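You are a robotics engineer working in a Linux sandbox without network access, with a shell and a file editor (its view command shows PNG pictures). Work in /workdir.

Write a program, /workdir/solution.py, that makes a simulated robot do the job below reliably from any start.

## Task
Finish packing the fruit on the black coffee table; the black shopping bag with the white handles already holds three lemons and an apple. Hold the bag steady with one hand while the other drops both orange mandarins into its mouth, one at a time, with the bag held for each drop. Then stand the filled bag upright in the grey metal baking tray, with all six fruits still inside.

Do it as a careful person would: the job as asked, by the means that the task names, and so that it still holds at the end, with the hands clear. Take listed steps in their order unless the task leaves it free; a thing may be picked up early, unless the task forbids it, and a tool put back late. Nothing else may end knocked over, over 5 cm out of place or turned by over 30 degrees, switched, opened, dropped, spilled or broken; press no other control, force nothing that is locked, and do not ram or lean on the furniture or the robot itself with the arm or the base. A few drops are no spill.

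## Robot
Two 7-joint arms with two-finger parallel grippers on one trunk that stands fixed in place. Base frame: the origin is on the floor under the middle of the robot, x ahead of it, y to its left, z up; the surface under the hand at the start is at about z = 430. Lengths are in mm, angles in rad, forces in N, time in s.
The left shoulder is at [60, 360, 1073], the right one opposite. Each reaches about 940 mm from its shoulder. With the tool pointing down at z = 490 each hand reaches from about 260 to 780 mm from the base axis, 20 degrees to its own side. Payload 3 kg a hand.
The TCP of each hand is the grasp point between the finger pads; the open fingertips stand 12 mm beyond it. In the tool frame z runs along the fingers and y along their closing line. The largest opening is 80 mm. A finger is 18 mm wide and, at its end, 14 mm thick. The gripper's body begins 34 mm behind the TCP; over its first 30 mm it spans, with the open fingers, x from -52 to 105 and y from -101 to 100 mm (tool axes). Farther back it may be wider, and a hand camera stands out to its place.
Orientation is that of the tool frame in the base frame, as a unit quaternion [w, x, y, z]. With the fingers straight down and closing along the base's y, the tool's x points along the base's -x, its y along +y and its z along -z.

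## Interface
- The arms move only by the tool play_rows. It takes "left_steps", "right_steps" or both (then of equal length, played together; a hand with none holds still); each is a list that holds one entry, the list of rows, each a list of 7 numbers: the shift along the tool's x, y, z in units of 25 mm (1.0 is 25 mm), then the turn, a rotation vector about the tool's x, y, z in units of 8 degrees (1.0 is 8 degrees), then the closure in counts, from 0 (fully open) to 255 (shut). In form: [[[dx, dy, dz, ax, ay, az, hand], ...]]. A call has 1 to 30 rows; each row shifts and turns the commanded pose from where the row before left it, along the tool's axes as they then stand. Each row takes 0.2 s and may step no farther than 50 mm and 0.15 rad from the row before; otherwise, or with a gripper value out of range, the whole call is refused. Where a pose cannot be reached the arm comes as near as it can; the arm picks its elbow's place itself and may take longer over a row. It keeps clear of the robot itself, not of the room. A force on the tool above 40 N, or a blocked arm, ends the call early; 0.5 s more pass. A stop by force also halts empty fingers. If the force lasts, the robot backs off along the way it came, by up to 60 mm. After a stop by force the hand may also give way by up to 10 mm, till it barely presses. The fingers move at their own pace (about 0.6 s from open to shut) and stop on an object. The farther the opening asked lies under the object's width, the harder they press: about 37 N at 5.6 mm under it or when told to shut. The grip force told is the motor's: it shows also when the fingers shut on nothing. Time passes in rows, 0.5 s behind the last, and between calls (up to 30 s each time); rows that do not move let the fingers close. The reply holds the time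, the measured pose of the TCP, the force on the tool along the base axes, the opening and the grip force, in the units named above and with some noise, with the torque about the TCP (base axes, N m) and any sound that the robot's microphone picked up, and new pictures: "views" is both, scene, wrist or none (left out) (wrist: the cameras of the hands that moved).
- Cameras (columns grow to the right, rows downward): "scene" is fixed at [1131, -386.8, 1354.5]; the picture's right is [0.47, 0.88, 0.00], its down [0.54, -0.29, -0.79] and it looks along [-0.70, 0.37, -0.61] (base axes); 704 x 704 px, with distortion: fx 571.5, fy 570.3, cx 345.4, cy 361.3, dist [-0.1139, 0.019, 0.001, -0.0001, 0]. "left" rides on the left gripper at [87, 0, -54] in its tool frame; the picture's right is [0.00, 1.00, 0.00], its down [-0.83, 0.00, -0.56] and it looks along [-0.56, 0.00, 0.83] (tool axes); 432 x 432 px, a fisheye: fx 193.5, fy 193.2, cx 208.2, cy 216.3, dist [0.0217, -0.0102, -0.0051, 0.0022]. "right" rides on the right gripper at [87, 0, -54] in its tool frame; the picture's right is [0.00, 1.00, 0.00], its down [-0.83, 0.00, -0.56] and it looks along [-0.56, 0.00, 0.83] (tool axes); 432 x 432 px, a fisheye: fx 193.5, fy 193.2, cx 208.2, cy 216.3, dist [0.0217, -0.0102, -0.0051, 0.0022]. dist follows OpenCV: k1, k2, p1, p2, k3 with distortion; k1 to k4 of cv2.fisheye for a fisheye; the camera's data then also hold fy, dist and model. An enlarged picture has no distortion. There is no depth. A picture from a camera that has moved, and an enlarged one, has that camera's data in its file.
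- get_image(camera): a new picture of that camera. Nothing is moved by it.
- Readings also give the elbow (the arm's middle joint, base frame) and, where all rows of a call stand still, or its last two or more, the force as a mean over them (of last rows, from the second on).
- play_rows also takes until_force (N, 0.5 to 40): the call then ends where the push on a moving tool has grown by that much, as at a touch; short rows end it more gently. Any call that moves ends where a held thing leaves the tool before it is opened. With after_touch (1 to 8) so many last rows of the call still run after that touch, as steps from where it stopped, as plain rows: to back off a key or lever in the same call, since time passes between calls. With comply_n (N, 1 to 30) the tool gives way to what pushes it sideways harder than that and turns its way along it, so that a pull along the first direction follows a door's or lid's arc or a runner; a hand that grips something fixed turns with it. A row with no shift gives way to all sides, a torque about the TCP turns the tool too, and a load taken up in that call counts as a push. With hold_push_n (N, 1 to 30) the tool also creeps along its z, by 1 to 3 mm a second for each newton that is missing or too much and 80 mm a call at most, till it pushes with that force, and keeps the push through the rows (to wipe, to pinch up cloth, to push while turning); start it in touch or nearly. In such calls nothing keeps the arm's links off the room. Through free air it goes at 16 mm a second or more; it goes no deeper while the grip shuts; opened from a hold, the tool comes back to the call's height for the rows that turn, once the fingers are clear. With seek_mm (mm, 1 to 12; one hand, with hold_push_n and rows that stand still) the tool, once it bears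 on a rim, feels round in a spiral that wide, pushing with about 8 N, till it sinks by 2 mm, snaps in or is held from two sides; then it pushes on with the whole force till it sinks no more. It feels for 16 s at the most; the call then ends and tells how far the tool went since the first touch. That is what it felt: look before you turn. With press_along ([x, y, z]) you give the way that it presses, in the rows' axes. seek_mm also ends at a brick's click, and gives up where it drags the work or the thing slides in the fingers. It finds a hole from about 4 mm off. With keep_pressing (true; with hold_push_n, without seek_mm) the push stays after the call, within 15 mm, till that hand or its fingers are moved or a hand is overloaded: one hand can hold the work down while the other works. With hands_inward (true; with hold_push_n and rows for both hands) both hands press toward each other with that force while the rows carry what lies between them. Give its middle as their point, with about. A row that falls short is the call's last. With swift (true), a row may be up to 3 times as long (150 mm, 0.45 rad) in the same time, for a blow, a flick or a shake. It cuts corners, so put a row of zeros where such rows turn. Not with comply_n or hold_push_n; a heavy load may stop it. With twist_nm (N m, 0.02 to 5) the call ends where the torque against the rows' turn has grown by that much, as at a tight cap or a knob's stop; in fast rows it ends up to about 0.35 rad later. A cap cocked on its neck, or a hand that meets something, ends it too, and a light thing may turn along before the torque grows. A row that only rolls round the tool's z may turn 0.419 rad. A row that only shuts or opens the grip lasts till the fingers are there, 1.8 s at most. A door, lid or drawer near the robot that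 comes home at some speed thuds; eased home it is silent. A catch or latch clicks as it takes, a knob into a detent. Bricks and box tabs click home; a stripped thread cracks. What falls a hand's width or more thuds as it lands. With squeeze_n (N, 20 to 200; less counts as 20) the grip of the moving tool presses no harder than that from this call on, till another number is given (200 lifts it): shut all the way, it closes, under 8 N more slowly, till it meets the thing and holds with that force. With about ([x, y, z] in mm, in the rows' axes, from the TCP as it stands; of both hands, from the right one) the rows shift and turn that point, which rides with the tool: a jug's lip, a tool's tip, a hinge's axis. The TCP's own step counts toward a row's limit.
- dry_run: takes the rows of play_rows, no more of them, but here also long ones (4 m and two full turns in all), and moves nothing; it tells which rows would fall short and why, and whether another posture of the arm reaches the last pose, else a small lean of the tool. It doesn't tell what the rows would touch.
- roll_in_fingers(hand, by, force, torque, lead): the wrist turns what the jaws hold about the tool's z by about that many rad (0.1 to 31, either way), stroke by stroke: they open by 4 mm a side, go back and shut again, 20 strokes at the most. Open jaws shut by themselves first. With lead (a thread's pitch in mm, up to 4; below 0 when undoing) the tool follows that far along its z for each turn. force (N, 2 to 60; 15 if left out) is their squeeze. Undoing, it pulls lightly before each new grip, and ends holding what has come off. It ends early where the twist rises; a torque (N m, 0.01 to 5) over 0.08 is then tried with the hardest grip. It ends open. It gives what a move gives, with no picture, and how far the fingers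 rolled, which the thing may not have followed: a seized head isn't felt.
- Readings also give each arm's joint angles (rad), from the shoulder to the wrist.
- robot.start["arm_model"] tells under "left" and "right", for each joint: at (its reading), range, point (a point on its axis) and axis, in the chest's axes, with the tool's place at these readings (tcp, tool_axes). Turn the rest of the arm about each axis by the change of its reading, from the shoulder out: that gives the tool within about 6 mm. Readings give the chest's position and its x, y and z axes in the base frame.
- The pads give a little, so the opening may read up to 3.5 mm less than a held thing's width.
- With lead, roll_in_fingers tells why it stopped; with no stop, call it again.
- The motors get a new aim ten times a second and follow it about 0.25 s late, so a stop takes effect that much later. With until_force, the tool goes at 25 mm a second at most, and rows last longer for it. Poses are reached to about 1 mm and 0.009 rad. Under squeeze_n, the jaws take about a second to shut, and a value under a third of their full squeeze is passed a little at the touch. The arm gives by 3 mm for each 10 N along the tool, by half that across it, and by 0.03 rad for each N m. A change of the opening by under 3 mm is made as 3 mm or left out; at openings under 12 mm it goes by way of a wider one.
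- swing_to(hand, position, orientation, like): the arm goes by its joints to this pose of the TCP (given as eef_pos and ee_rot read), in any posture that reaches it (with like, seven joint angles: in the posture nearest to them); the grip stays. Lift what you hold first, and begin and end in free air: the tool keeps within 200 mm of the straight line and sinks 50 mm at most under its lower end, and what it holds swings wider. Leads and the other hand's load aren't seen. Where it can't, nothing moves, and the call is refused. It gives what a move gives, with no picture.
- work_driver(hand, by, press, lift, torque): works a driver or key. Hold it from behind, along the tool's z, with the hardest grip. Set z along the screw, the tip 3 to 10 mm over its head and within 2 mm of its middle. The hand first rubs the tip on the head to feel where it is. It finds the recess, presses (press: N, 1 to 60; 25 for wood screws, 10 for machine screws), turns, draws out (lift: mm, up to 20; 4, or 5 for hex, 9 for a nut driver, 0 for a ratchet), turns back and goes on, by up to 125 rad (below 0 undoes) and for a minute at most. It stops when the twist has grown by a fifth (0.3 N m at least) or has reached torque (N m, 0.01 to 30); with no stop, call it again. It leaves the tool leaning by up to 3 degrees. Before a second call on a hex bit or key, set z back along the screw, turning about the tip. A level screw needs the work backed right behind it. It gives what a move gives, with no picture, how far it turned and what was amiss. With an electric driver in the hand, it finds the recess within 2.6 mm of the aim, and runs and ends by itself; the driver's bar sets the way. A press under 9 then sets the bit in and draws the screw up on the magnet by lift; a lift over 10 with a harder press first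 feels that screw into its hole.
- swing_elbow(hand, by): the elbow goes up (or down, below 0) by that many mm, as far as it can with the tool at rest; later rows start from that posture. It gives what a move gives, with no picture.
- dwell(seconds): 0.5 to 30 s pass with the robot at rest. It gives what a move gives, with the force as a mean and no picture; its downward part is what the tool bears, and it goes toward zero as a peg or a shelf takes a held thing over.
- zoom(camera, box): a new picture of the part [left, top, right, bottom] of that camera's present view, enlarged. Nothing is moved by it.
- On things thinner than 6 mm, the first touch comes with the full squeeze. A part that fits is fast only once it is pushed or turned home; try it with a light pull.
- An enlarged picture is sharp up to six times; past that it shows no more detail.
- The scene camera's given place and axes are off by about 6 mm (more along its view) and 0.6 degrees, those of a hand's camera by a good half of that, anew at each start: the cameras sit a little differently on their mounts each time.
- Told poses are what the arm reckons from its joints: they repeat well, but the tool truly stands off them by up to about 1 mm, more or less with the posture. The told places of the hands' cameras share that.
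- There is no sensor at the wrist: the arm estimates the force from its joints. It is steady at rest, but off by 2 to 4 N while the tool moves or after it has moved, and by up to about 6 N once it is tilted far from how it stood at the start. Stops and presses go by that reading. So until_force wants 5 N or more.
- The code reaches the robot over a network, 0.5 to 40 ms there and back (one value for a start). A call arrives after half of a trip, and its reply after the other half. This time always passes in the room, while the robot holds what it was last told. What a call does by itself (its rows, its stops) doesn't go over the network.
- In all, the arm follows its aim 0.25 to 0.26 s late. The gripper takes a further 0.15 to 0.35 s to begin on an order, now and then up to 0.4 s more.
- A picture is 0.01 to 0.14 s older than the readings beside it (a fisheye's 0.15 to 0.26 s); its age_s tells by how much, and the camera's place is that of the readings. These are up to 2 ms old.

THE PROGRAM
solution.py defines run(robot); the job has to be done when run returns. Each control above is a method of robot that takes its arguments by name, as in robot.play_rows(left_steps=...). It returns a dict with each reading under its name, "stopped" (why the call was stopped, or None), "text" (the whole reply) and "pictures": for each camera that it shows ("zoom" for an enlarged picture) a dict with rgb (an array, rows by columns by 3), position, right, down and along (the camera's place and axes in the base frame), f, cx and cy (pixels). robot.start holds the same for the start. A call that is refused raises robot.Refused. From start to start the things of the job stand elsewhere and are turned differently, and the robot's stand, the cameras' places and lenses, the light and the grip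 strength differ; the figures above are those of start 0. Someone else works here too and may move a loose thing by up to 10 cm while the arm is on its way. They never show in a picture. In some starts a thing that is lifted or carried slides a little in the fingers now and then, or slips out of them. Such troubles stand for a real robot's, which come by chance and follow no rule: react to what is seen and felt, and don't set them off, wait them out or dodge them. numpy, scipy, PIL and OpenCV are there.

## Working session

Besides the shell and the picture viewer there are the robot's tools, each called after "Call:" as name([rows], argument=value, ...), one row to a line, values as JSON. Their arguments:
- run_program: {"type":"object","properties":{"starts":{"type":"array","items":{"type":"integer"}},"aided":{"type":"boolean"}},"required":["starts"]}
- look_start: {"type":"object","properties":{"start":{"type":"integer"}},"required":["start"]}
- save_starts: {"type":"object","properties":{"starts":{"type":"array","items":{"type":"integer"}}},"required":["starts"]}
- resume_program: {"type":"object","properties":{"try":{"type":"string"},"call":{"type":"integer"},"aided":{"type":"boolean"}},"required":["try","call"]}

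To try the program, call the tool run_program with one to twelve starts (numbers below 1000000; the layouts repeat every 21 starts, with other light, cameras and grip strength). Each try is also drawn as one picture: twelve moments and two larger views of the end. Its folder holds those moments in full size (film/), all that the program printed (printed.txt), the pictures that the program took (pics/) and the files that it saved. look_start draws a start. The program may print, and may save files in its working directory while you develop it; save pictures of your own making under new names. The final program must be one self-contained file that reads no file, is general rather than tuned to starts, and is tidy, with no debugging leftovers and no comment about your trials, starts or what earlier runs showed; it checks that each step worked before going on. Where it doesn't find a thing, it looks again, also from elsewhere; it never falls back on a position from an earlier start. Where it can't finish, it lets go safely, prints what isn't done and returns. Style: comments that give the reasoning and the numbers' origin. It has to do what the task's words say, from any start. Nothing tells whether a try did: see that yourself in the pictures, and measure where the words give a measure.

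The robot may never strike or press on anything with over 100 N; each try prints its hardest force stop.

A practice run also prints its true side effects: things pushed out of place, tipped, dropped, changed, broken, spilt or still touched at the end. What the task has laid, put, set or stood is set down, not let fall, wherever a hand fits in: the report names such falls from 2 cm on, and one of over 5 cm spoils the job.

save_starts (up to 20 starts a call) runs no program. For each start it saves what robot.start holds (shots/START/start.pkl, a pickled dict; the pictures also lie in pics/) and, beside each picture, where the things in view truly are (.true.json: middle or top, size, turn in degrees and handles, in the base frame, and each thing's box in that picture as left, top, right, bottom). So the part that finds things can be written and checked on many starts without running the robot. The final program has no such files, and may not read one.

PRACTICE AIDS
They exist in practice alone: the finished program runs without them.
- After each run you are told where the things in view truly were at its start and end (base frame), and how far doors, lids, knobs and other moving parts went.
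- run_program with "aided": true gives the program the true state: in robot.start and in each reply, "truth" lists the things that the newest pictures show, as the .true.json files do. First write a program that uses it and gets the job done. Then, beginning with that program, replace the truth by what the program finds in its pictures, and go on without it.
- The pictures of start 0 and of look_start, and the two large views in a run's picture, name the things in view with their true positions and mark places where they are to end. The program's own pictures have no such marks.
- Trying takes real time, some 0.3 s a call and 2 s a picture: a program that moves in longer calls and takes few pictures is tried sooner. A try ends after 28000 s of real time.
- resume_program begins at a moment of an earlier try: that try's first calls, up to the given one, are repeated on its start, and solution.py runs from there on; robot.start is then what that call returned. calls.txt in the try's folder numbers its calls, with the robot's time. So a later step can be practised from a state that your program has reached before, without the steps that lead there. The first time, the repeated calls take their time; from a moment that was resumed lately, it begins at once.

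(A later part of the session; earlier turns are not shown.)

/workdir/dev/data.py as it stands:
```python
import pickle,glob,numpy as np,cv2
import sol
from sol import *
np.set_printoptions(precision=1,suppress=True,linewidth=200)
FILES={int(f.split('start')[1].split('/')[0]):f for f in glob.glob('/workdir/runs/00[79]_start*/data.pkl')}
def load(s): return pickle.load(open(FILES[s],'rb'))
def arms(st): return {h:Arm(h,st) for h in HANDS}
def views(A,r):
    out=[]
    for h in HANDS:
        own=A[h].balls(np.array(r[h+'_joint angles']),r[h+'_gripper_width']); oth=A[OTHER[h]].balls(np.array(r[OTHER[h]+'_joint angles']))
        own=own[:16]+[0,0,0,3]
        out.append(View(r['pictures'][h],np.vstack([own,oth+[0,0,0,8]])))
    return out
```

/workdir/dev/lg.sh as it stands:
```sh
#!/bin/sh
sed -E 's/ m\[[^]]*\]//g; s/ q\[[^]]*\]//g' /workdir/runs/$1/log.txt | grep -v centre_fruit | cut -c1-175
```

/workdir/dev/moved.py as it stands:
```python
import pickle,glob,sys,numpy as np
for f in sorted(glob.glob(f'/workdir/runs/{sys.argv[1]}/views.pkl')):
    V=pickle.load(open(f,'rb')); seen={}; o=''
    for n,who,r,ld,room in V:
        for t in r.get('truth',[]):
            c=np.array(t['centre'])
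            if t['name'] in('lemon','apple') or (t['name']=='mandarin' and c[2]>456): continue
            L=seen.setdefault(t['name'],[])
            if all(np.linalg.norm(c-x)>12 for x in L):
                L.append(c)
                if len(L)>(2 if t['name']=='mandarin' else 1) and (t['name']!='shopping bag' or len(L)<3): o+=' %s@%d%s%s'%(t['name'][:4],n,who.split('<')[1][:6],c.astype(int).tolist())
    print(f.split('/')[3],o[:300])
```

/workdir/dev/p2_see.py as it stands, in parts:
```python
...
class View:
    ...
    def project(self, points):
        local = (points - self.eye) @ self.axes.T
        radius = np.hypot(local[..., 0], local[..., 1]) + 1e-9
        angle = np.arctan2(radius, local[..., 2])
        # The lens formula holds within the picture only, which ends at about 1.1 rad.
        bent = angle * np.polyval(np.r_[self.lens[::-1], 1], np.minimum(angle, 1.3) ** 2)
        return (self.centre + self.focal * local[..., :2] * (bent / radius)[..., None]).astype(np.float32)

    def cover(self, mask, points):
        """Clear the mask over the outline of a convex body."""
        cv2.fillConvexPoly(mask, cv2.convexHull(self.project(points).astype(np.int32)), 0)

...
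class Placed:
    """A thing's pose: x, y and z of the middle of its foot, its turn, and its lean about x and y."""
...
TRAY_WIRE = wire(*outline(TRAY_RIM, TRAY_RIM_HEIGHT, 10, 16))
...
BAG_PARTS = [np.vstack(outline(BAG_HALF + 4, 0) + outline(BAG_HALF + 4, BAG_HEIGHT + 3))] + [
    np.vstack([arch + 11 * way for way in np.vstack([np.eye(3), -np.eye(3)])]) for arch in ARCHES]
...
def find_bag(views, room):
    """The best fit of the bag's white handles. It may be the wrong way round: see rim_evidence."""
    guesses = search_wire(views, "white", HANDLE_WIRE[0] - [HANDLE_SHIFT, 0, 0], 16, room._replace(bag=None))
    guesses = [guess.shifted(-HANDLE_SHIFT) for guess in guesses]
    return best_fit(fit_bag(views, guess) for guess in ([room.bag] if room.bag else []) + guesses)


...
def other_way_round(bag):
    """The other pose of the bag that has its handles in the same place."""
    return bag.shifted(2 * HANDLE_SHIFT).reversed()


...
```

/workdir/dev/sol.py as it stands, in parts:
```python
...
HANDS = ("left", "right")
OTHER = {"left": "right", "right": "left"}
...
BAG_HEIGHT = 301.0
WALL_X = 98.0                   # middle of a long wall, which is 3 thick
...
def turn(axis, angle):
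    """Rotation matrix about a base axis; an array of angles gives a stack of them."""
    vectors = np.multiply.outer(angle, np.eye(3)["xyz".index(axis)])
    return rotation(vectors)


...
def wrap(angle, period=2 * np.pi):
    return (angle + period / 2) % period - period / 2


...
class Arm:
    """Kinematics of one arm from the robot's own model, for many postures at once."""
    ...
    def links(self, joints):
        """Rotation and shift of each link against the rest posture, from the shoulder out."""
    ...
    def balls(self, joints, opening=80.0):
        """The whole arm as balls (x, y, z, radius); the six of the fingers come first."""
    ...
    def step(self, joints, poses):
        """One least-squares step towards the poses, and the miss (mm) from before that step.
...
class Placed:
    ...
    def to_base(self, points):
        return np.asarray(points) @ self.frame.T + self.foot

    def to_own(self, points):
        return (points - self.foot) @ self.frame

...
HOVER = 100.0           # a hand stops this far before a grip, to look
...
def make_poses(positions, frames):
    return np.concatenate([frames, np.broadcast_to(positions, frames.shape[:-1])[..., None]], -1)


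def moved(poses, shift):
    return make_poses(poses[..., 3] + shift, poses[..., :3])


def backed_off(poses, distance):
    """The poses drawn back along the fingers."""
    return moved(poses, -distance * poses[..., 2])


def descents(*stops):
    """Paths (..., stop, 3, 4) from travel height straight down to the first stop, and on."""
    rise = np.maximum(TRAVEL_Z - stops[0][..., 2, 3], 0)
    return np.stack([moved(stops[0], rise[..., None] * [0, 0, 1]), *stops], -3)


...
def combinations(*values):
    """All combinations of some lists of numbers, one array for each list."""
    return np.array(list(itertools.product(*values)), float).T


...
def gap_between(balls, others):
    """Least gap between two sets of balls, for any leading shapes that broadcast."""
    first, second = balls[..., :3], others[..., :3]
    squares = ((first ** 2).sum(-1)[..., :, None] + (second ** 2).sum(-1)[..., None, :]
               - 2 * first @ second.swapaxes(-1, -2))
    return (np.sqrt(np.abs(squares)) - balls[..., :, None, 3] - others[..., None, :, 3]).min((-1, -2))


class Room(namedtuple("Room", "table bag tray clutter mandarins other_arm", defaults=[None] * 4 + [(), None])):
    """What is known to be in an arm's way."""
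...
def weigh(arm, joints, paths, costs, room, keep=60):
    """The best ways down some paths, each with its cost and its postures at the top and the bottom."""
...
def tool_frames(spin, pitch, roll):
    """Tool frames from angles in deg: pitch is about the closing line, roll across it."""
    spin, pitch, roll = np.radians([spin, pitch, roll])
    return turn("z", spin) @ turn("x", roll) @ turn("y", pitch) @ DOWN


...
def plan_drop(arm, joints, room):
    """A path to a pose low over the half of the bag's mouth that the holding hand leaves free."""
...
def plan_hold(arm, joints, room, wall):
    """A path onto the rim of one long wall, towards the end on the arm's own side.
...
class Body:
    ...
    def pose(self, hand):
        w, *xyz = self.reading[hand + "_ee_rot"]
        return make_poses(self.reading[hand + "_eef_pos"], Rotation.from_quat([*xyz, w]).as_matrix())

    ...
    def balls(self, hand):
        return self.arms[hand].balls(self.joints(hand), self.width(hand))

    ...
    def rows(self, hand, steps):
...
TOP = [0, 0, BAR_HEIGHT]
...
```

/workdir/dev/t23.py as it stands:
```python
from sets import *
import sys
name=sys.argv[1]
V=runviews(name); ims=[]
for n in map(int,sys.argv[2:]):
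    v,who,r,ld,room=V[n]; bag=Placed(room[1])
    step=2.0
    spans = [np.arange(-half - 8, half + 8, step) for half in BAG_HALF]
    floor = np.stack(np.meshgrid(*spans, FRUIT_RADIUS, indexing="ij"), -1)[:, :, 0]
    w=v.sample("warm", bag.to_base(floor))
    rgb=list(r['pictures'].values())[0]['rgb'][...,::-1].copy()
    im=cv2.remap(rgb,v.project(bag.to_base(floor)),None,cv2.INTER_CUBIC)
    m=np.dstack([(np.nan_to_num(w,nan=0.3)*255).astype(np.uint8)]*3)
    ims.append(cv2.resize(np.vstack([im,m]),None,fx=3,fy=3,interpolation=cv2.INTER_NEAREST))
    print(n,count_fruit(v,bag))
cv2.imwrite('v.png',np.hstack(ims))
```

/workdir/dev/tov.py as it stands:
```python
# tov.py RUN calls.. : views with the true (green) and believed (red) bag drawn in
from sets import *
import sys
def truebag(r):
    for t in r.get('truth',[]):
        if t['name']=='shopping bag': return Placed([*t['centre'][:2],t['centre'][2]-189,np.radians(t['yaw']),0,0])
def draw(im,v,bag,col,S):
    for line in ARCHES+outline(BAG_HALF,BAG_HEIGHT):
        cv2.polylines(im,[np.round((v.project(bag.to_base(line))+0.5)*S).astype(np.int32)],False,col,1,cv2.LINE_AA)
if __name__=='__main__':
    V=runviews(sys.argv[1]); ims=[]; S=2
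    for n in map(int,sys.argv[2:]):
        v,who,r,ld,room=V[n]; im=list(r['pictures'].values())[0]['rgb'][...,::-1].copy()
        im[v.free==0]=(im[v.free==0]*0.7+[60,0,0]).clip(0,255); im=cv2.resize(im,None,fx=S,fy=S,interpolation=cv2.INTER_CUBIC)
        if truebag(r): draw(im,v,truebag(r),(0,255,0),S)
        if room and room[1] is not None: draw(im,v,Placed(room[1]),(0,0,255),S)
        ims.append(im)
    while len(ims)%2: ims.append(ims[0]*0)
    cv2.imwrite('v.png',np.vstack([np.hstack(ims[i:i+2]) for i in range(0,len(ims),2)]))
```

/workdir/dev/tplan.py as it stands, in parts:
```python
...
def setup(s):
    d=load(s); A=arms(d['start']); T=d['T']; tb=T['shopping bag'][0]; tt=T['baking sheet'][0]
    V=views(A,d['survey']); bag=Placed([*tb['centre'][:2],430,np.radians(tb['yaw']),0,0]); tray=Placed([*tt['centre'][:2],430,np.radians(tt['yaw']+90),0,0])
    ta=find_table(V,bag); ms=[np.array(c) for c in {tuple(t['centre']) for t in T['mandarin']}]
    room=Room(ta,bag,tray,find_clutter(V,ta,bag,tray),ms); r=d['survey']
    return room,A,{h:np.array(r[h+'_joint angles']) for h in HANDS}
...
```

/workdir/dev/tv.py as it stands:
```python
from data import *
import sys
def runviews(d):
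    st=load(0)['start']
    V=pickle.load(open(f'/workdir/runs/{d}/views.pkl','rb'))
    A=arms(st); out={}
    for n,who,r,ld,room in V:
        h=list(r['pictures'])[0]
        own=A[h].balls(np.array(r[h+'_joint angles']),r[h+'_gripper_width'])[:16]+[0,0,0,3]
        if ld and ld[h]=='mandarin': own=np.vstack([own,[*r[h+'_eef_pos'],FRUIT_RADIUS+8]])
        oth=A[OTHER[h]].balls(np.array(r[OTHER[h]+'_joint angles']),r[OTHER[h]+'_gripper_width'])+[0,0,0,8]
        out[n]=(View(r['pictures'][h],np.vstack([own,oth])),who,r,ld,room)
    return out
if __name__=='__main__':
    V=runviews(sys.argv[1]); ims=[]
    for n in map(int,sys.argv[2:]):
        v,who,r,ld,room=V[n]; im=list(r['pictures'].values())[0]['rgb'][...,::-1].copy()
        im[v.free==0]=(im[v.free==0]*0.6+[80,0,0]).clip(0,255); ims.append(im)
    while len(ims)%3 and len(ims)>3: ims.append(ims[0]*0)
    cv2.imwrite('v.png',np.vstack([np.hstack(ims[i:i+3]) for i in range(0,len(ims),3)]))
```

```bash
cd /workdir/dev; cat > t28.py <<'EOF'
from tplan import *
import sol
def solve(self, poses, seed):
    way = poses[..., 3] - self.shoulder
    joints = np.tile([0, 0, 0, 1.7, 0, 0.5, 0.0], (len(poses), 1))
    joints[:, 0] = np.arctan2(way[:, 1], way[:, 0]) * self.axes[0, 2]
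    joints[:, 1] = 0.3 - way[:, 2] / 550
    S=np.array(SEEDS)[seed.astype(int)]
    joints[:, 2] = S[:,0]; joints[:,4]=S[:,1]
    tool = self.links(joints)[0][:, 6] @ self.tool
    left_over = tool.transpose(0, 2, 1) @ poses[..., :3]
    spin = np.arctan2(left_over[:, 1, 0] - left_over[:, 0, 1], left_over[:, 0, 0] + left_over[:, 1, 1])
    middle = self.limits[6].mean()
    joints[:, 6] = middle + wrap(spin * np.sign(self.axes[6] @ self.tool[:, 2]) - middle)
    for _ in range(12):
        joints, miss = self.step(joints, poses)
    return joints, miss
SEEDS=[(0,0),(-.6,0),(.6,0),(0,2.2),(0,-2.2),(0.6,2.2),(-0.6,-2.2),(0.6,-2.2),(-0.6,2.2)]
sol.Arm.solve=solve; sol.SWIVELS=list(range(len(SEEDS)))
def drop_opts(arm, joints, room):
    away_x, away_y = -np.sign(room.bag.to_own(room.other_arm[:2, :3].mean(0))[:2])
    C=x, y, height, lean_x, lean_y, spin = combinations((38,), (0, 25,50), (50, 90, 120), (-15,0,15, 30, 45), (0, 15, 30,45,60), range(0, 360, 30))
    frames = room.bag.frame @ tool_frames(0 * x, away_x * lean_x, -away_y * lean_y) @ turn("z", np.radians(spin))
    drops = make_poses(room.bag.to_base(np.c_[away_x * x, away_y * y, BAG_HEIGHT + height]), frames)
    costs = height / 60 + (y / 30) ** 2 + (frames[:, 2, 1] / 0.4) ** 2
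    o=weigh(arm, joints, descents(backed_off(drops, HOVER), drops), costs, room,400)
    return C.T[o.index],o,costs[o.index]
for s in map(int,sys.argv[1:]):
    room,A,Q=setup(s); ho='left' if room.bag.foot[1]>0 else 'right'; dr=OTHER[ho]
    for wall in (-1,1):
        hp=plan_hold(A[ho],Q[ho],room._replace(other_arm=A[dr].balls(Q[dr])),wall)
        if hp is None: continue
        rh=room._replace(other_arm=A[ho].balls(hp.bottom))
        C,o,c=drop_opts(A[dr],Q[dr],rh); print(s,wall,'hold %.1f'%hp.cost,room.bag.to_own(hp.path[-1][:,3]).round(),(hp.path[-1][:,2]*57).round(),np.round(hp.bottom,1).tolist(),len(C))
        for i in range(min(6,len(C))): print('   ',C[i].astype(int).tolist(),'%.1f/%.1f'%(c[i],o.cost[i]),np.round(o.bottom[i],1).tolist(),'gap %.0f'%gap_between(A[dr].balls(o.bottom[i]),rh.other_arm))
EOF
python3 t28.py 13 17 0
```

```text
13 1 hold 5.0 [ 98.  40. 289.] [  0. -12. -56.] [-0.3, 0.6, 0.4, 2.7, 0.1, -0.1, 1.5] 16
    [38, 50, 120, 45, 60, 300] 4.9/8.2 [1.3, 0.4, 0.0, 2.3, -2.4, 0.9, -3.3] gap 44
    [38, 50, 120, 45, 60, 300] 4.9/8.3 [1.6, 0.5, -0.4, 2.3, -2.4, 0.8, -3.2] gap 44
    [38, 50, 120, 45, 60, 300] 4.9/8.4 [0.9, 0.5, 0.4, 2.3, -2.5, 1.0, -3.4] gap 44
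    [38, 50, 50, 30, 15, 300] 4.1/9.2 [2.0, 0.8, -0.7, 2.3, 0.1, -0.1, 0.5] gap 41
    [38, 50, 50, 45, 15, 300] 4.9/9.8 [2.3, 1.1, -1.0, 2.2, -0.2, -0.0, 1.0] gap 54
    [38, 50, 90, 45, 15, 300] 5.6/10.4 [2.3, 1.0, -1.0, 2.3, -0.3, 0.0, 1.0] gap 28
17 1 hold 4.8 [ 98.  40. 289.] [  0. -18. -54.] [-0.3, 0.7, 0.5, 2.5, 0.2, 0.0, 1.5] 141
    [38, 25, 50, 30, 15, 300] 2.0/5.1 [1.8, 0.8, -0.7, 2.3, 0.1, -0.2, 0.3] gap 43
    [38, 25, 50, 30, 15, 300] 2.0/5.5 [1.8, 0.8, -0.7, 2.3, -0.1, -0.2, 0.5] gap 43
    [38, 25, 120, 45, 60, 300] 2.8/6.4 [1.1, 0.4, 0.0, 2.3, -2.6, 0.9, -3.2] gap 44
    [38, 25, 120, 45, 60, 300] 2.8/6.4 [1.5, 0.5, -0.3, 2.3, -2.6, 0.8, -3.1] gap 44
    [38, 25, 120, 45, 60, 300] 2.8/6.5 [0.7, 0.5, 0.4, 2.3, -2.6, 0.9, -3.4] gap 44
    [38, 50, 50, 30, 15, 300] 4.1/6.5 [1.8, 0.8, -0.7, 2.3, 0.1, -0.2, 0.3] gap 55
0 1 hold 4.9 [ 98.  40. 289.] [  0. -18. -54.] [-0.3, 0.6, 0.5, 2.6, 0.2, -0.0, 1.5] 110
    [38, 25, 50, 30, 15, 300] 2.0/6.0 [1.9, 0.8, -0.7, 2.3, 0.1, -0.1, 0.4] gap 42
    [38, 25, 120, 45, 60, 300] 2.8/6.4 [1.2, 0.4, 0.0, 2.3, -2.6, 0.9, -3.2] gap 44
    [38, 25, 120, 45, 60, 300] 2.8/6.5 [1.5, 0.4, -0.3, 2.3, -2.5, 0.8, -3.1] gap 44
    [38, 25, 120, 45, 60, 300] 2.8/6.5 [0.8, 0.4, 0.4, 2.4, -2.6, 1.0, -3.4] gap 44
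    [38, 50, 50, 30, 15, 300] 4.1/6.9 [1.9, 0.8, -0.7, 2.4, 0.1, -0.2, 0.3] gap 54
    [38, 50, 50, 30, 15, 300] 4.1/7.1 [1.9, 0.8, -0.7, 2.4, -0.1, -0.2, 0.5] gap 54
```

View /workdir/runs/016_start39/film.png

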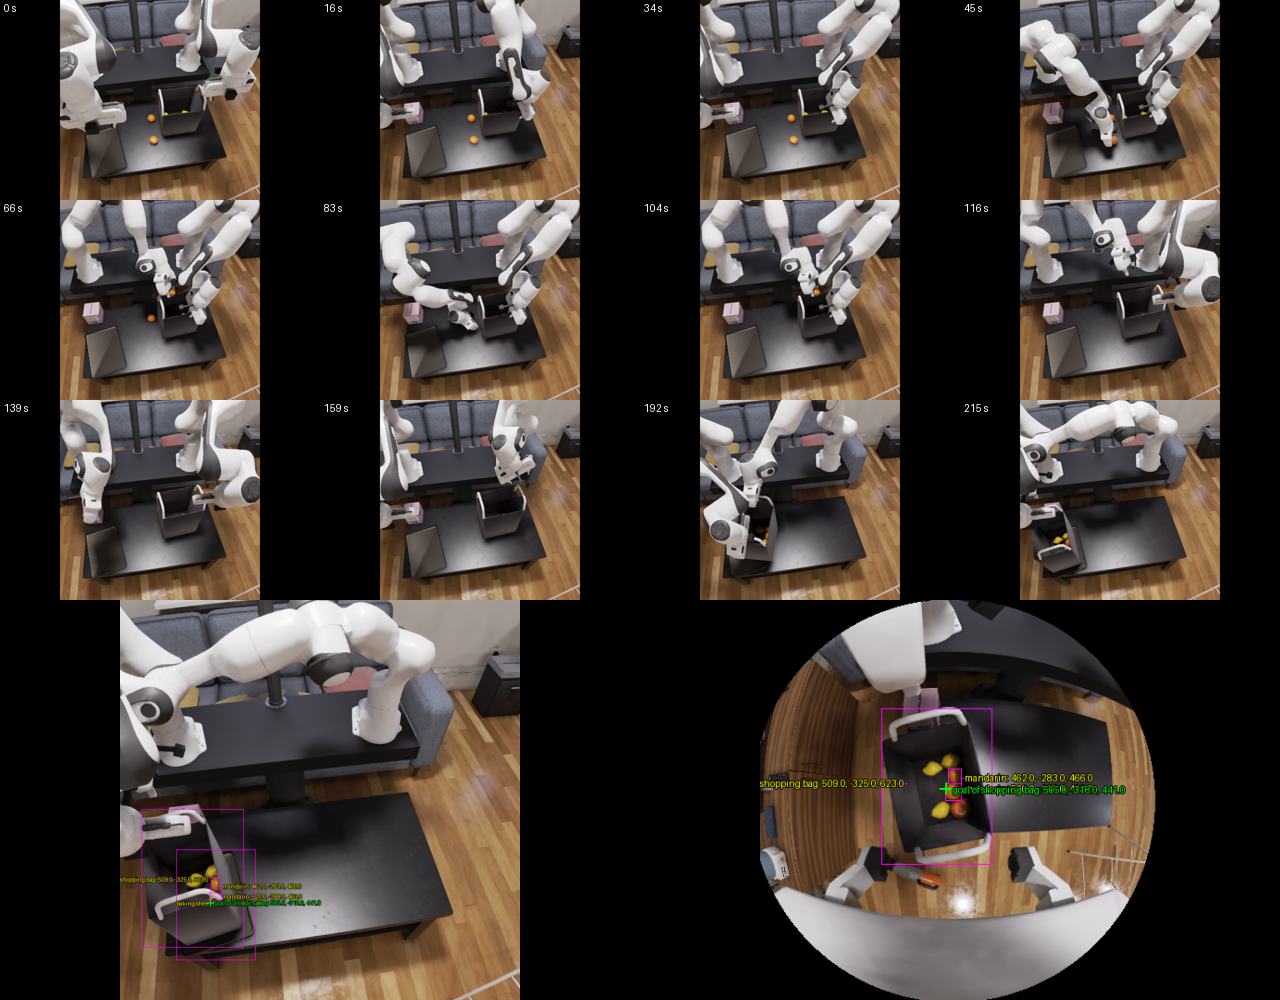

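```bash
cd /workdir/dev; ./lg.sh 016_start39 | tail -22 | cut -c1-130; cat > t29.py <<'EOF'
from tplan import *
import sol
def hold_opts(arm, joints, room, wall):
    end = np.sign(room.bag.to_own(arm.shoulder * [1, 3, 1])[1])
    C=along, lean, spin = combinations(range(10, 61, 10), range(-12, 31, 6), (90, -90))
    frames = room.bag.frame @ turn("x", -end * np.radians(lean)) @ tool_frames(spin, 0 * spin, 0 * spin)
    places = np.outer(along, [0, end, 0]) + [wall * WALL_X, 0, BAG_HEIGHT - 12]
    grips = make_poses(room.bag.to_base(places), frames)
    costs = (140 - along - 200 * np.radians(lean)) / 20
    o=weigh(arm, joints, descents(backed_off(grips, HOVER), grips), costs, room,300)
    return C.T[o.index],o
for s in map(int,sys.argv[1:]):
    room,A,Q=setup(s); ho='left' if room.bag.foot[1]>0 else 'right'; dr=OTHER[ho]
    for wall in (-1,1):
      for sw in (-0.6,0,0.6,1.0,1.4):
        sol.SWIVELS=(sw,)
        C,o=hold_opts(A[ho],Q[ho],room._replace(other_arm=A[dr].balls(Q[dr])),wall)
        sol.SWIVELS=(0,-0.6,0.6)
        for i in range(min(3,len(C))):
            rh=room._replace(other_arm=A[ho].balls(o.bottom[i])); p=plan_drop(A[dr],Q[dr],rh)
            print(s,wall,sw,C[i].astype(int).tolist(),'%.1f'%o.cost[i],np.round(o.bottom[i],1).tolist(),p and ('%.1f'%p.cost,room.bag.to_own(p.path[-1][:,3]).round().tolist()))
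EOF
python3 t29.py 13 0
```

```text
108 t204 get_i view<see_bag<release<stand_in_tray<advance  left s[509, -325, 623, 102, 0] b[505, -318, 439, 12, 0] 
109 t204 get_i view<see_bag<release<stand_in_tray<advance  right s[509, -325, 623, 102, 0] b[505, -318, 439, 12, 0] 
     find_bag ([519.2, -312.6, 431.4, -77.9, 2.2], 0.96, 24)
     upright [507.1, -303.9, 430.6, -77.9, 0.0]
110 t206 play_ retreat<release<stand_in_tray<advance  | l [360, -342, 930] w79.7 F[1, 0, -1] | r [649, -286, 930] w80.0 F[-1, 1, 0
111 t209 swing enter<park<looks<survey<advance  | r [565, -290, 1008] w80.0 F[0, 1, 0] dq0.06 dp0.3 
112 t209 get_i view<looks<survey<advance  left s[509, -325, 623, 102, 0] b[505, -318, 439, 12, 0] 
113 t209 get_i view<looks<survey<advance  right s[509, -325, 623, 102, 0] b[505, -318, 439, 12, 0] 
     find_bag ([521.4, -326.7, 433.1, 102.3, 1.8], 1.0, 24)
     upright [510.5, -325.8, 430.5, 101.8, 0.0]
     find_tray ([498.4, -316.4, 430.2, -78.0, 0.0], 1.0, 21)
     find_mandarins []
114 t211 swing enter<look_from<look_into_bag<advance  | r [555, -326, 930] w80.0 F[-1, 0, 2] dq0.01 dp0.8 
115 t212 play_ enter<look_from<look_into_bag<advance  | r [556, -326, 844] w80.0 F[-1, 1, 1] 
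116 t212 get_i view<look_from<look_into_bag<advance  right s[509, -325, 623, 102, 0] b[505, -318, 439, 12, 0] 
117 t214 play_ retreat<look_from<look_into_bag<advance  | r [555, -327, 929] w80.0 F[-1, 1, 1] 
118 t215 swing enter<park<look_into_bag<advance  | r [566, -290, 1008] w80.0 F[-2, 1, 2] dq0.04 dp0.8 
     find_bag ([523.8, -326.5, 432.4, 102.5, 2.0], 1.0, 24)
     upright [511.7, -327.1, 428.2, 101.9, 0.0]
     count_fruit 6
     stands_in_tray (np.True_, [511.7, -327.1, 434.0, 101.9, 0.0], [506.4, -318.6, 425.2, -78.1, 0.0])
cpu 24
13 1 -0.6 [40, 12, 90] 5.0 [-0.2, 0.6, 0.5, 2.6, 0.6, -0.1, 1.1] ('6.7', [-38.0, -50.0, 391.0])
13 1 -0.6 [40, 18, 90] 5.0 [-0.4, 0.6, 0.6, 2.6, 0.9, -0.0, 0.8] ('3.9', [-38.0, -25.0, 391.0])
13 1 -0.6 [40, 6, 90] 5.5 [0.0, 0.5, 0.3, 2.7, 0.5, -0.1, 1.3] None
13 1 0 [40, 12, 90] 5.0 [-0.3, 0.6, 0.4, 2.7, 0.1, -0.1, 1.5] ('7.8', [-38.0, -50.0, 361.0])
13 1 0 [40, 6, 90] 5.4 [-0.0, 0.5, 0.2, 2.7, 0.1, -0.1, 1.7] None
13 1 0 [30, 12, 90] 5.5 [-0.3, 0.6, 0.4, 2.7, 0.1, -0.1, 1.6] ('8.8', [-38.0, -50.0, 361.0])
13 1 0.6 [40, 18, 90] 5.0 [-0.5, 0.6, 0.5, 2.7, -0.1, -0.1, 1.6] ('4.7', [-38.0, -50.0, 361.0])
13 1 0.6 [30, 18, 90] 5.4 [-0.5, 0.6, 0.5, 2.7, -0.1, -0.1, 1.6] ('5.3', [-38.0, -50.0, 361.0])
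13 1 0.6 [20, 18, 90] 6.0 [-0.5, 0.6, 0.5, 2.7, -0.2, -0.1, 1.8] ('6.2', [-38.0, -50.0, 361.0])
13 1 1.0 [10, -6, -90] 10.0 [0.2, 0.5, 0.0, 2.6, -0.9, 0.1, -0.5] ('7.6', [-38.0, -50.0, 361.0])
13 1 1.0 [20, -12, -90] 10.6 [0.1, 0.5, 0.1, 2.5, -1.1, 0.3, -0.3] ('6.0', [-38.0, -50.0, 361.0])
13 1 1.0 [10, -12, -90] 10.7 [0.1, 0.5, 0.1, 2.5, -1.0, 0.3, -0.3] ('7.9', [-38.0, -50.0, 361.0])
0 1 -0.6 [40, 12, 90] 4.9 [0.0, 0.6, 0.3, 2.5, 0.7, 0.0, 1.2] None
0 1 -0.6 [40, 18, 90] 5.0 [-0.2, 0.6, 0.5, 2.5, 0.8, 0.0, 1.0] ('4.6', [-38.0, -50.0, 391.0])
0 1 -0.6 [40, 6, 90] 5.4 [0.2, 0.5, 0.1, 2.5, 0.5, 0.1, 1.4] None
0 1 0 [40, 18, 90] 4.9 [-0.3, 0.6, 0.5, 2.6, 0.2, -0.0, 1.5] ('5.0', [-38.0, -50.0, 361.0])
0 1 0 [40, 12, 90] 4.9 [-0.1, 0.6, 0.4, 2.6, 0.1, -0.0, 1.6] ('7.6', [-38.0, -50.0, 361.0])
0 1 0 [30, 18, 90] 5.4 [-0.3, 0.7, 0.5, 2.5, 0.2, -0.0, 1.5] ('5.7', [-38.0, -50.0, 361.0])
0 1 0.6 [40, 18, 90] 5.2 [-0.4, 0.7, 0.5, 2.6, -0.2, -0.0, 1.8] ('3.8', [-38.0, -50.0, 361.0])
0 1 0.6 [30, 18, 90] 5.7 [-0.4, 0.7, 0.5, 2.5, -0.2, -0.0, 1.8] ('4.8', [-38.0, -50.0, 361.0])
0 1 0.6 [30, 12, 90] 6.2 [-0.2, 0.6, 0.4, 2.5, -0.2, -0.0, 1.9] ('7.3', [-38.0, -50.0, 361.0])
0 1 1.0 [10, -6, -90] 10.0 [0.0, 0.6, 0.2, 2.4, -0.9, 0.3, -0.5] ('6.4', [-38.0, -50.0, 361.0])
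0 1 1.0 [20, -12, -90] 10.6 [-0.0, 0.6, 0.3, 2.4, -1.0, 0.5, -0.4] ('6.0', [-38.0, -50.0, 361.0])
0 1 1.0 [10, -12, -90] 10.7 [0.0, 0.6, 0.3, 2.4, -1.0, 0.5, -0.4] ('8.2', [-38.0, -50.0, 361.0])
0 1 1.4 [10, -12, -90] 10.9 [-0.3, 0.7, 0.6, 2.3, -1.2, 0.6, -0.2] ('7.3', [-38.0, -50.0, 361.0])
```

```bash
cd /workdir/dev; ./lg.sh 016_start38 | grep -B4 count_fruit | grep -E "get_i|count" | cut -c1-70; python3 t23.py 016_start38 14 31 46 139
```

```text
12 t15 get_i view<see_bag<close_in<hold<pack<advance  right s[395, 180
14 t20 get_i view<hold<pack<advance  left s[397, 181, 619, -1, 0] b[52
     count_fruit 4
31 t54 get_i view<drop<pack<advance  left s[397, 181, 619, -1, 0] b[52
     count_fruit 5
46 t89 get_i view<drop<pack<advance  left s[396, 181, 619, -1, 0] b[52
     count_fruit 5
     count_fruit 5
     count_fruit 5
14 4
31 5
46 5
139 5
```

View /workdir/dev/v.png

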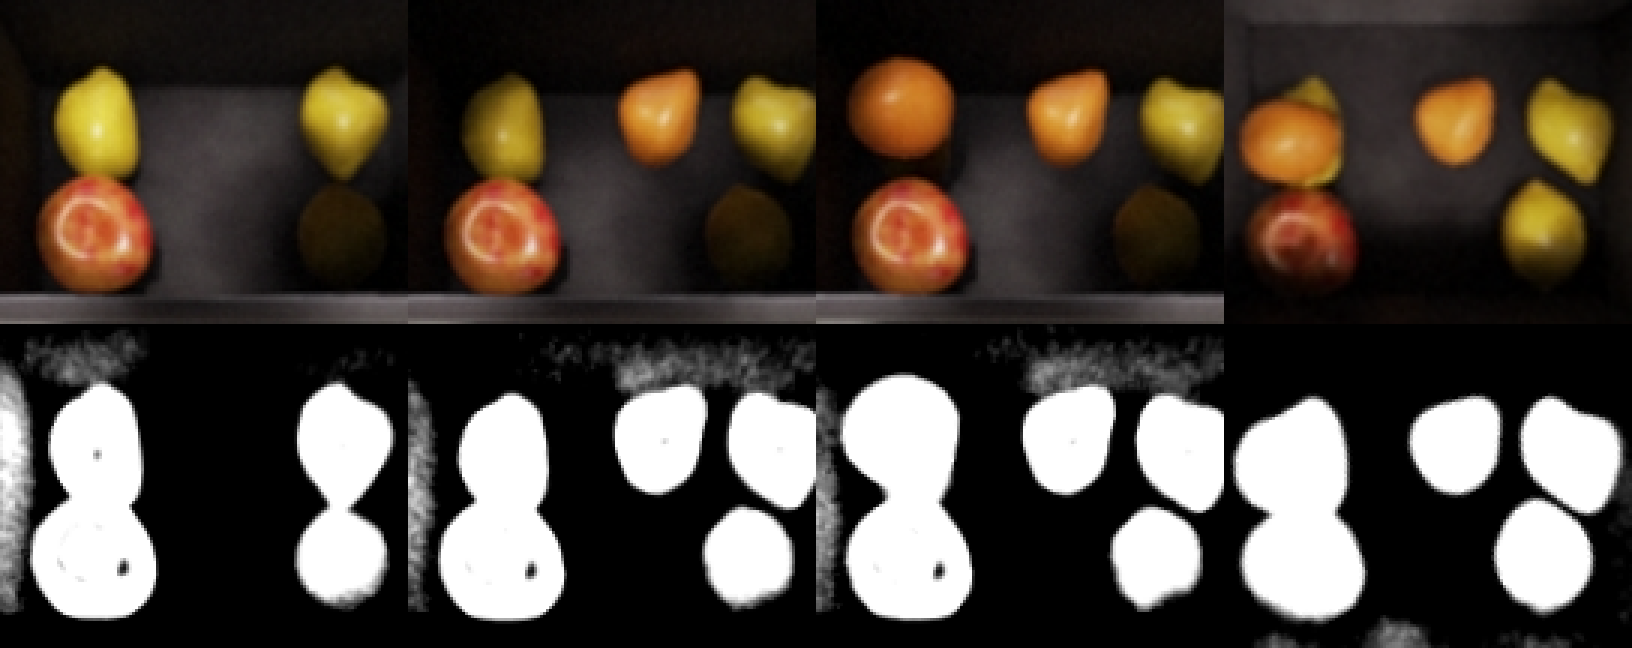

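```bash
cd /workdir/dev; cat > tcrop.py <<'EOF'
from sets import *
import sys
V=runviews(sys.argv[1]); ims=[]
for n in map(int,sys.argv[2:]):
    v,who,r,ld,room=V[n]; im=list(r['pictures'].values())[0]['rgb'][...,::-1]
    ims.append(cv2.resize(im[70:340,80:350],None,fx=2,fy=2,interpolation=cv2.INTER_CUBIC))
while len(ims)%3: ims.append(ims[0]*0)
cv2.imwrite('v.png',np.vstack([np.hstack(ims[i:i+3]) for i in range(0,len(ims),3)]))
EOF
python3 tcrop.py 016_start38 17 20 24 31 139 34
```

```text
(no output)
```

View /workdir/dev/v.png

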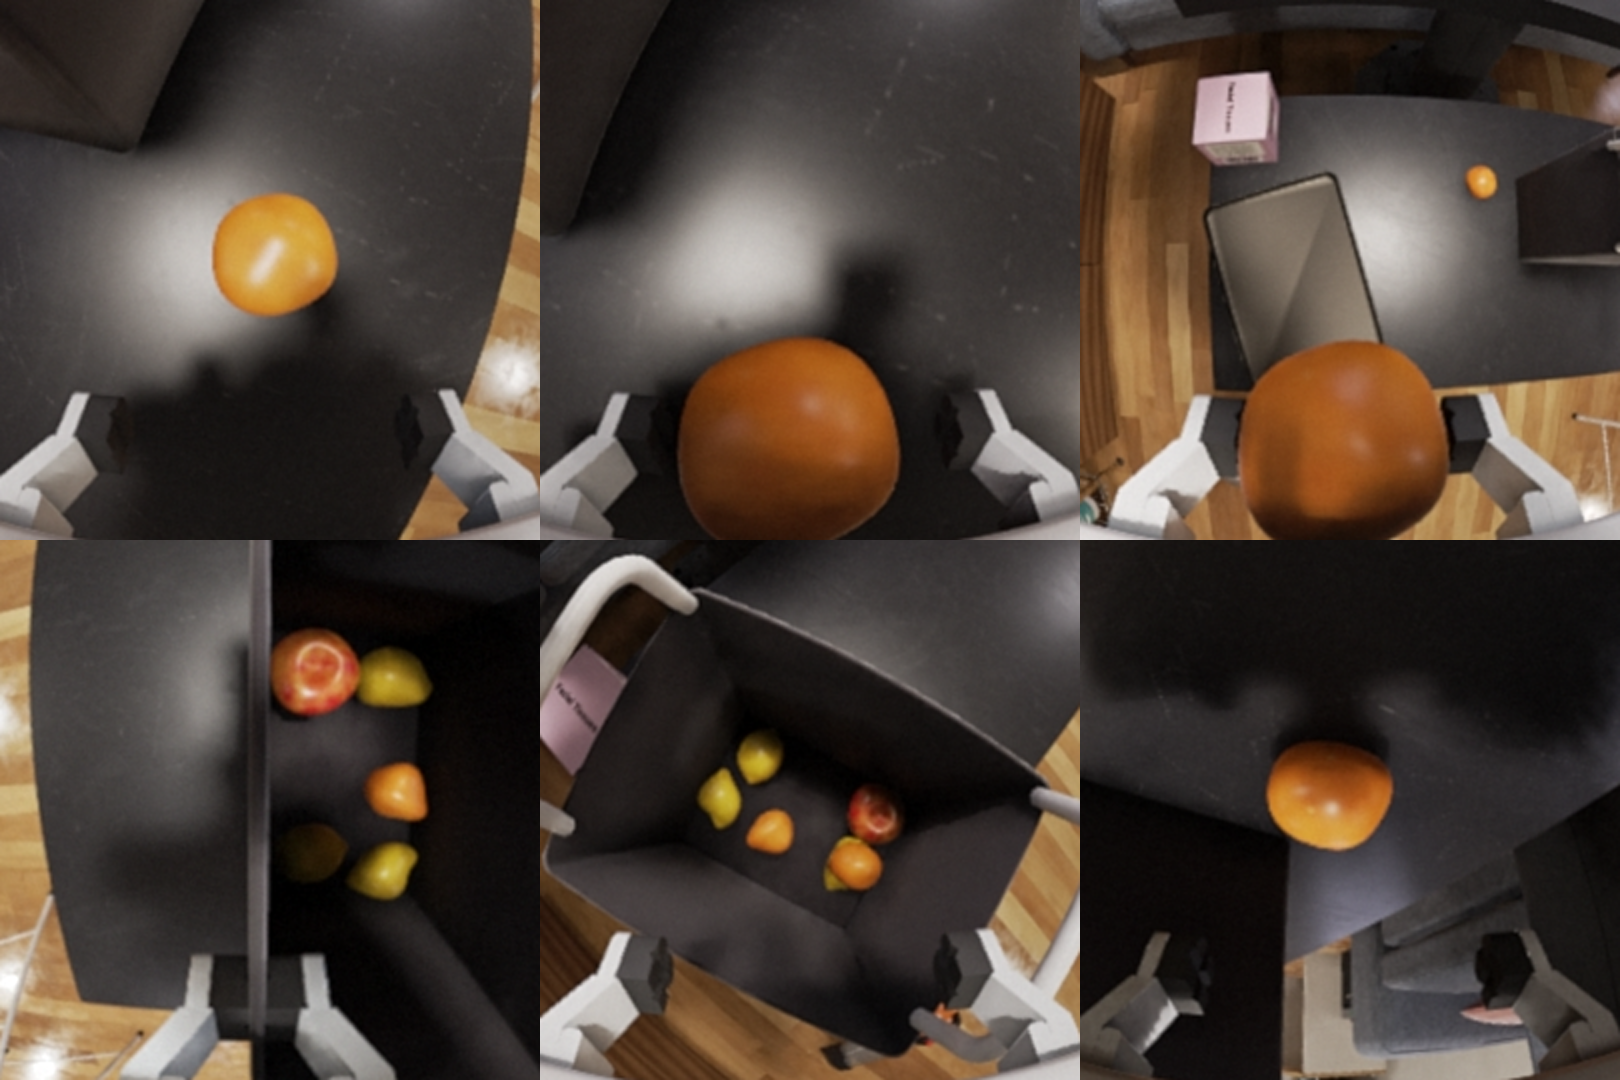

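```bash
cd /workdir/runs/016_start19; ls; grep -nE "^ *(98|10[0-3])\b" calls.txt | cut -c1-400; grep -E "^10[01] |^9[78] " log.txt | cut -c1-300
```

```text
calls.txt
film
film.png
log.txt
pics
printed.txt
solution.py
views.pkl
98:98 162.6 s play_rows
100:100 162.7 s get_image
101:101 163.8 s play_rows
102:102 166.1 s play_rows
103:103 168.9 s play_rows
97 t158 play_ move_bag<stand_in_tray<advance  | l [571, -121, 818] w0.0 F[0, 2, -5] | r [496, -349, 816] w0.0 F[-1, 0, -4] 
98 t163 play_ move_bag<stand_in_tray<advance  | l [633, -261, 819] w0.0 F[0, -1, -4] | r [521, -472, 817] w0.0 F[1, -1, -4] 
100 t163 get_i view<sight<check_hanging<stand_in_tray<advan  right s[571, -357, 649, -37, 1] m[566, -331, 488, 155, 1] m[573, -393, 492, 146, 129] b[565, -360, 439, 54, 0] 
101 t164 play_ move_bag<stand_in_tray<advance  | l [633, -260, 817] w0.0 F[0, -1, -6] | r [522, -473, 818] w0.0 F[0, 0, -5] 
```

```bash
cd /workdir/dev; grep -E "plan_carry|^9[0-8] " ../runs/016_start19/log.txt | cut -c1-200 | head -3; cat > e2.py <<'EOF'

def run(robot):
    print(robot.start['text'][:700])
    class B(Body):
        def __init__(s, robot):
            s.robot = robot; s.reading = dict(robot.start); s.load = dict.fromkeys(HANDS, 'handle')
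    b = B(robot)
    P = {h: b.pose(h) for h in HANDS}
    steps = {h: [moved(P[h], np.array([-3, 9, 0.]) * i) for i in range(0, 12)] for h in HANDS}
    r = robot.play_rows(**{h + '_steps': b.rows(h, steps[h]) for h in HANDS})
    print(r['stopped'], r['text'][:900])
EOF
cat sol.py e2.py > ../solution.py
```

```text
     plan_carry (7.2, [567.7, -359.2, 434.0, -37.3, 0.0], [[1.0, -24.0, 0.0, 45.0, 30.0, -9.0], [-1.0, 24.0, 0.0, 15.0, 30.0, 0.0]])
90 t146 play_ move_bag<stand_in_tray<advance  | l [374, 294, 819] w0.0 F[-2, 2, -6] | r [419, 58, 814] w0.0 F[0, -2, -6] 
91 t146 get_i view<sight<check_hanging<stand_in_tray<advan  left s[387, 181, 646, 1, 0] m[367, 198, 485, -167, 0] m[410, 154, 489, -175, 128] b[565, -360, 439, 54, 0] 
```

Call:
resume_program(try="016_start19", call=101, aided=true)

```text
start 19: the program ran to its end; ended at 167 s after 1 calls; force stops 0; side effects: shopper is still touched; picture: runs/017_start19/film.png
truly, at the start (base frame, mm): shopping bag middle [399.0, 180.0, 619.0], turned 0.0 degrees; mandarin middle [546.0, 15.0, 454.0], turned -96.0 degrees; mandarin middle [359.0, -29.0, 454.0], turned 54.0 degrees; baking sheet middle [565.0, -360.0, 439.0], turned 54.0 degrees
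truly, at the end (base frame, mm): shopping bag middle [537.0, -259.0, 648.0], turned -37.0 degrees; mandarin middle [532.0, -234.0, 490.0], turned 155.0 degrees; mandarin middle [539.0, -296.0, 491.0], turned 146.0 degrees; baking sheet middle [565.0, -360.0, 439.0], turned 54.0 degrees; apple middle [532.0, -359.0, 496.0], turned -35.0 degrees; lemon middle [572.0, -185.0, 493.0], turned -45.0 degrees; lemon middle [478.0, -311.0, 492.0], turned -31.0 degrees; lemon middle [630.0, -225.0, 493.0], turned -45.0 degrees; facial tissues box middle [259.0, -450.0, 492.0], turned 0.0 degrees
clock: 163.8
left_eef_pos: [633.0, -260.0, 817.2]
left_ee_rot: [-0.009, 0.29, 0.918, -0.27]
left_wrist_force: [-0.2, -0.9, -5.6]
left_torque: [0.0, 0.18, 0.18]
left_gripper_width: 0.0
left_grip_force: 17.3
left_joint angles: [0.635, 1.422, 0.328, 0.524, 0.227, 1.033, -0.056]
left_elbow: [304.9, 145.9, 1042.0]
left hand out of reach, approached as far as the arm can: row 1 (row 1: the arm is stretched; short by 4.0 mm and 0.017 rad)
right_eef_pos: [522.1, -473.2, 818.3]
right_ee_rot: [0.084, 0.311, 0.914, 0.246]
right_wrist_force: [0.2, 0.4, -4.7]
right_torque: [0.1, 0.05, 0.02]
right_gripper_width: 0.0
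right_grip_force: 17.2
right_joint angles: [-0.278, 0.302, -0.016, 2.443, 1.232, 0.525, -0
None clock: 166.7
left_eef_pos: [600.6, -161.1, 818.3]
left_ee_rot: [-0.008, 0.29, 0.918, -0.271]
left_wrist_force: [-0.4, -0.3, -5.7]
left_torque: [-0.06, -0.06, 0.15]
left_gripper_width: 0.0
left_grip_force: 17.6
left_joint angles: [0.38, 0.941, 0.401, 1.459, 0.342, 0.656, -0.269]
left_elbow: [326.0, 218.1, 1197.9]
right_eef_pos: [487.8, -373.6, 817.6]
right_ee_rot: [0.084, 0.309, 0.915, 0.247]
right_wrist_force: [0.3, -2.9, -3.0]
right_torque: [0.03, 0.22, 0.1]
right_gripper_width: 0.0
right_grip_force: 16.9
right_joint angles: [-0.166, 0.215, 0.122, 2.588, 1.517, 0.401, -0.848]
right_elbow: [207.1, -375.0, 1364.1]
left joints allow a turn about the tool's z of: [4.014, -2.618]
right joints allow a turn about the tool's z of: [2.793, -2.793]
chest position: [0.1, 0.0, 1072.9]
chest axes: [[1.0, 0.0, -0.0001], [0.0, 1.0, 0.0], [0.0001, 0.0, 1.0]]
```

```bash
cd /workdir/dev; python3 moved.py '016*' | head; cat > tov2.py <<'EOF'
from tov import *
V=runviews(sys.argv[1]); ims=[]; S=2
for n in map(int,sys.argv[2:]):
    v,who,r,ld,room=V[n]; im=list(r['pictures'].values())[0]['rgb'][...,::-1].copy(); bag=Placed(room[1]); tray=Placed(room[2])
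    free=v.free.copy()
    for part in BAG_PARTS: v.cover(free,bag.to_base(part))
    im=(255*(im/255.)**0.6).astype(np.uint8)
    im[free==0]=(im[free==0]*0.7+[60,0,0]).clip(0,255); im=cv2.resize(im,None,fx=S,fy=S,interpolation=cv2.INTER_CUBIC)
    for p in (v.project(tray.to_base(TRAY_WIRE[0]))+0.5)*S: cv2.circle(im,tuple(int(x) for x in p),2,(0,255,0),-1)
    ims.append(im)
cv2.imwrite('v.png',np.vstack([np.hstack(ims[i:i+2]) for i in range(0,len(ims),2)]))
EOF
python3 tov2.py 016_start19 99 100
```

```text
016_start19  shop@79sight[390, 181, 643]
016_start28  mand@21see_ba[506, -17, 454] shop@93sight[433, 315, 641]
016_start29  mand@21see_ma[530, -16, 454] mand@35see_ba[507, -107, 454] shop@107sight[683, -279, 642]
016_start34 
016_start38  shop@112sight[384, 184, 642]
016_start39  shop@24hold[367, 222, 619]
```

View /workdir/dev/v.png

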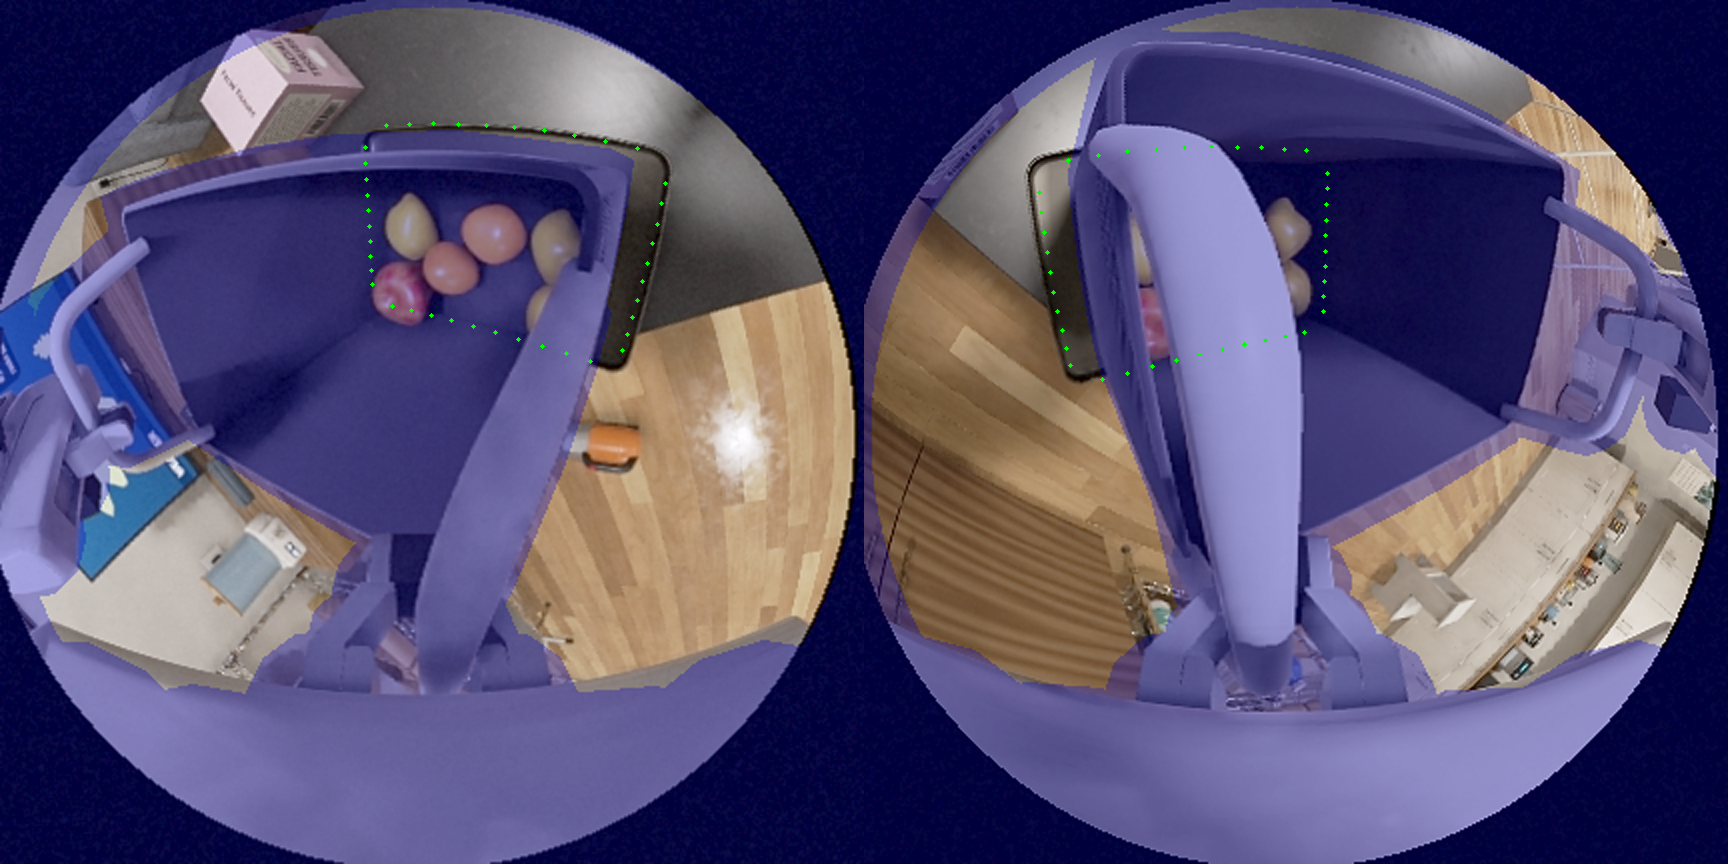

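```bash
cd /workdir/dev; cat > t30.py <<'EOF'
from sets import *
from tov import truebag
import sys
for f in sorted(glob.glob(f'/workdir/runs/{sys.argv[1]}/views.pkl')):
    name=f.split('/')[3]; V=runviews(name); o=[]
    for n,(v,who,r,ld,room) in V.items():
        if 'see_bag' in who and 'left' in r['pictures'] and n+1 in V:
            vs=[v,V[n+1][0]]; rm=Room(*[None if p is None else Placed(p) for p in room])
            fit=find_bag(vs,rm); p=fit.placed
            if np.cos(p.yaw-rm.bag.yaw)<0: p=other_way_round(p)
            sh=(p.to_base(TOP)-rm.bag.to_base(TOP))[:2]
            z=min(r['left_eef_pos'][2],r['right_eef_pos'][2])
            kind=('rim' if 'hold' in who else 'rel' if 'release' in who else 'han')+('H' if z>800 else 'G')
            o.append('%s %.0f %.2f/%d'%(kind,np.linalg.norm(sh),fit.share,fit.visible))
    print(name,' | '.join(o))
EOF
python3 t30.py '01[56]*'
```

```text
015_start2 rimH 2 0.94/18 | rimG 10 1.00/12 | hanH 8 1.00/24 | hanG 2 0.85/20
016_start19 rimH 16 0.95/20 | rimG 12 1.00/15 | hanH 1 1.00/24 | hanG 4 0.86/22 | relH 7 1.00/24
016_start28 rimH 5 1.00/20 | rimG 6 1.00/11 | hanH 1 1.00/24 | hanG 3 0.91/22 | relH 10 1.00/24
016_start29 rimH 16 0.94/18 | rimG 8 1.00/10 | hanH 7 1.00/24 | hanG 3 0.77/22 | relH 5 1.00/24
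016_start34 
016_start38 rimH 5 1.00/19 | rimG 7 1.00/15 | hanH 2 0.88/24 | hanG 2 1.00/19 | relH 3 0.96/24
016_start39 rimH 4 0.89/19 | rimH 3 0.68/19 | rimG 10 1.00/14 | hanH 3 0.96/24 | hanG 4 0.82/22 | relH 6 0.96/24
```

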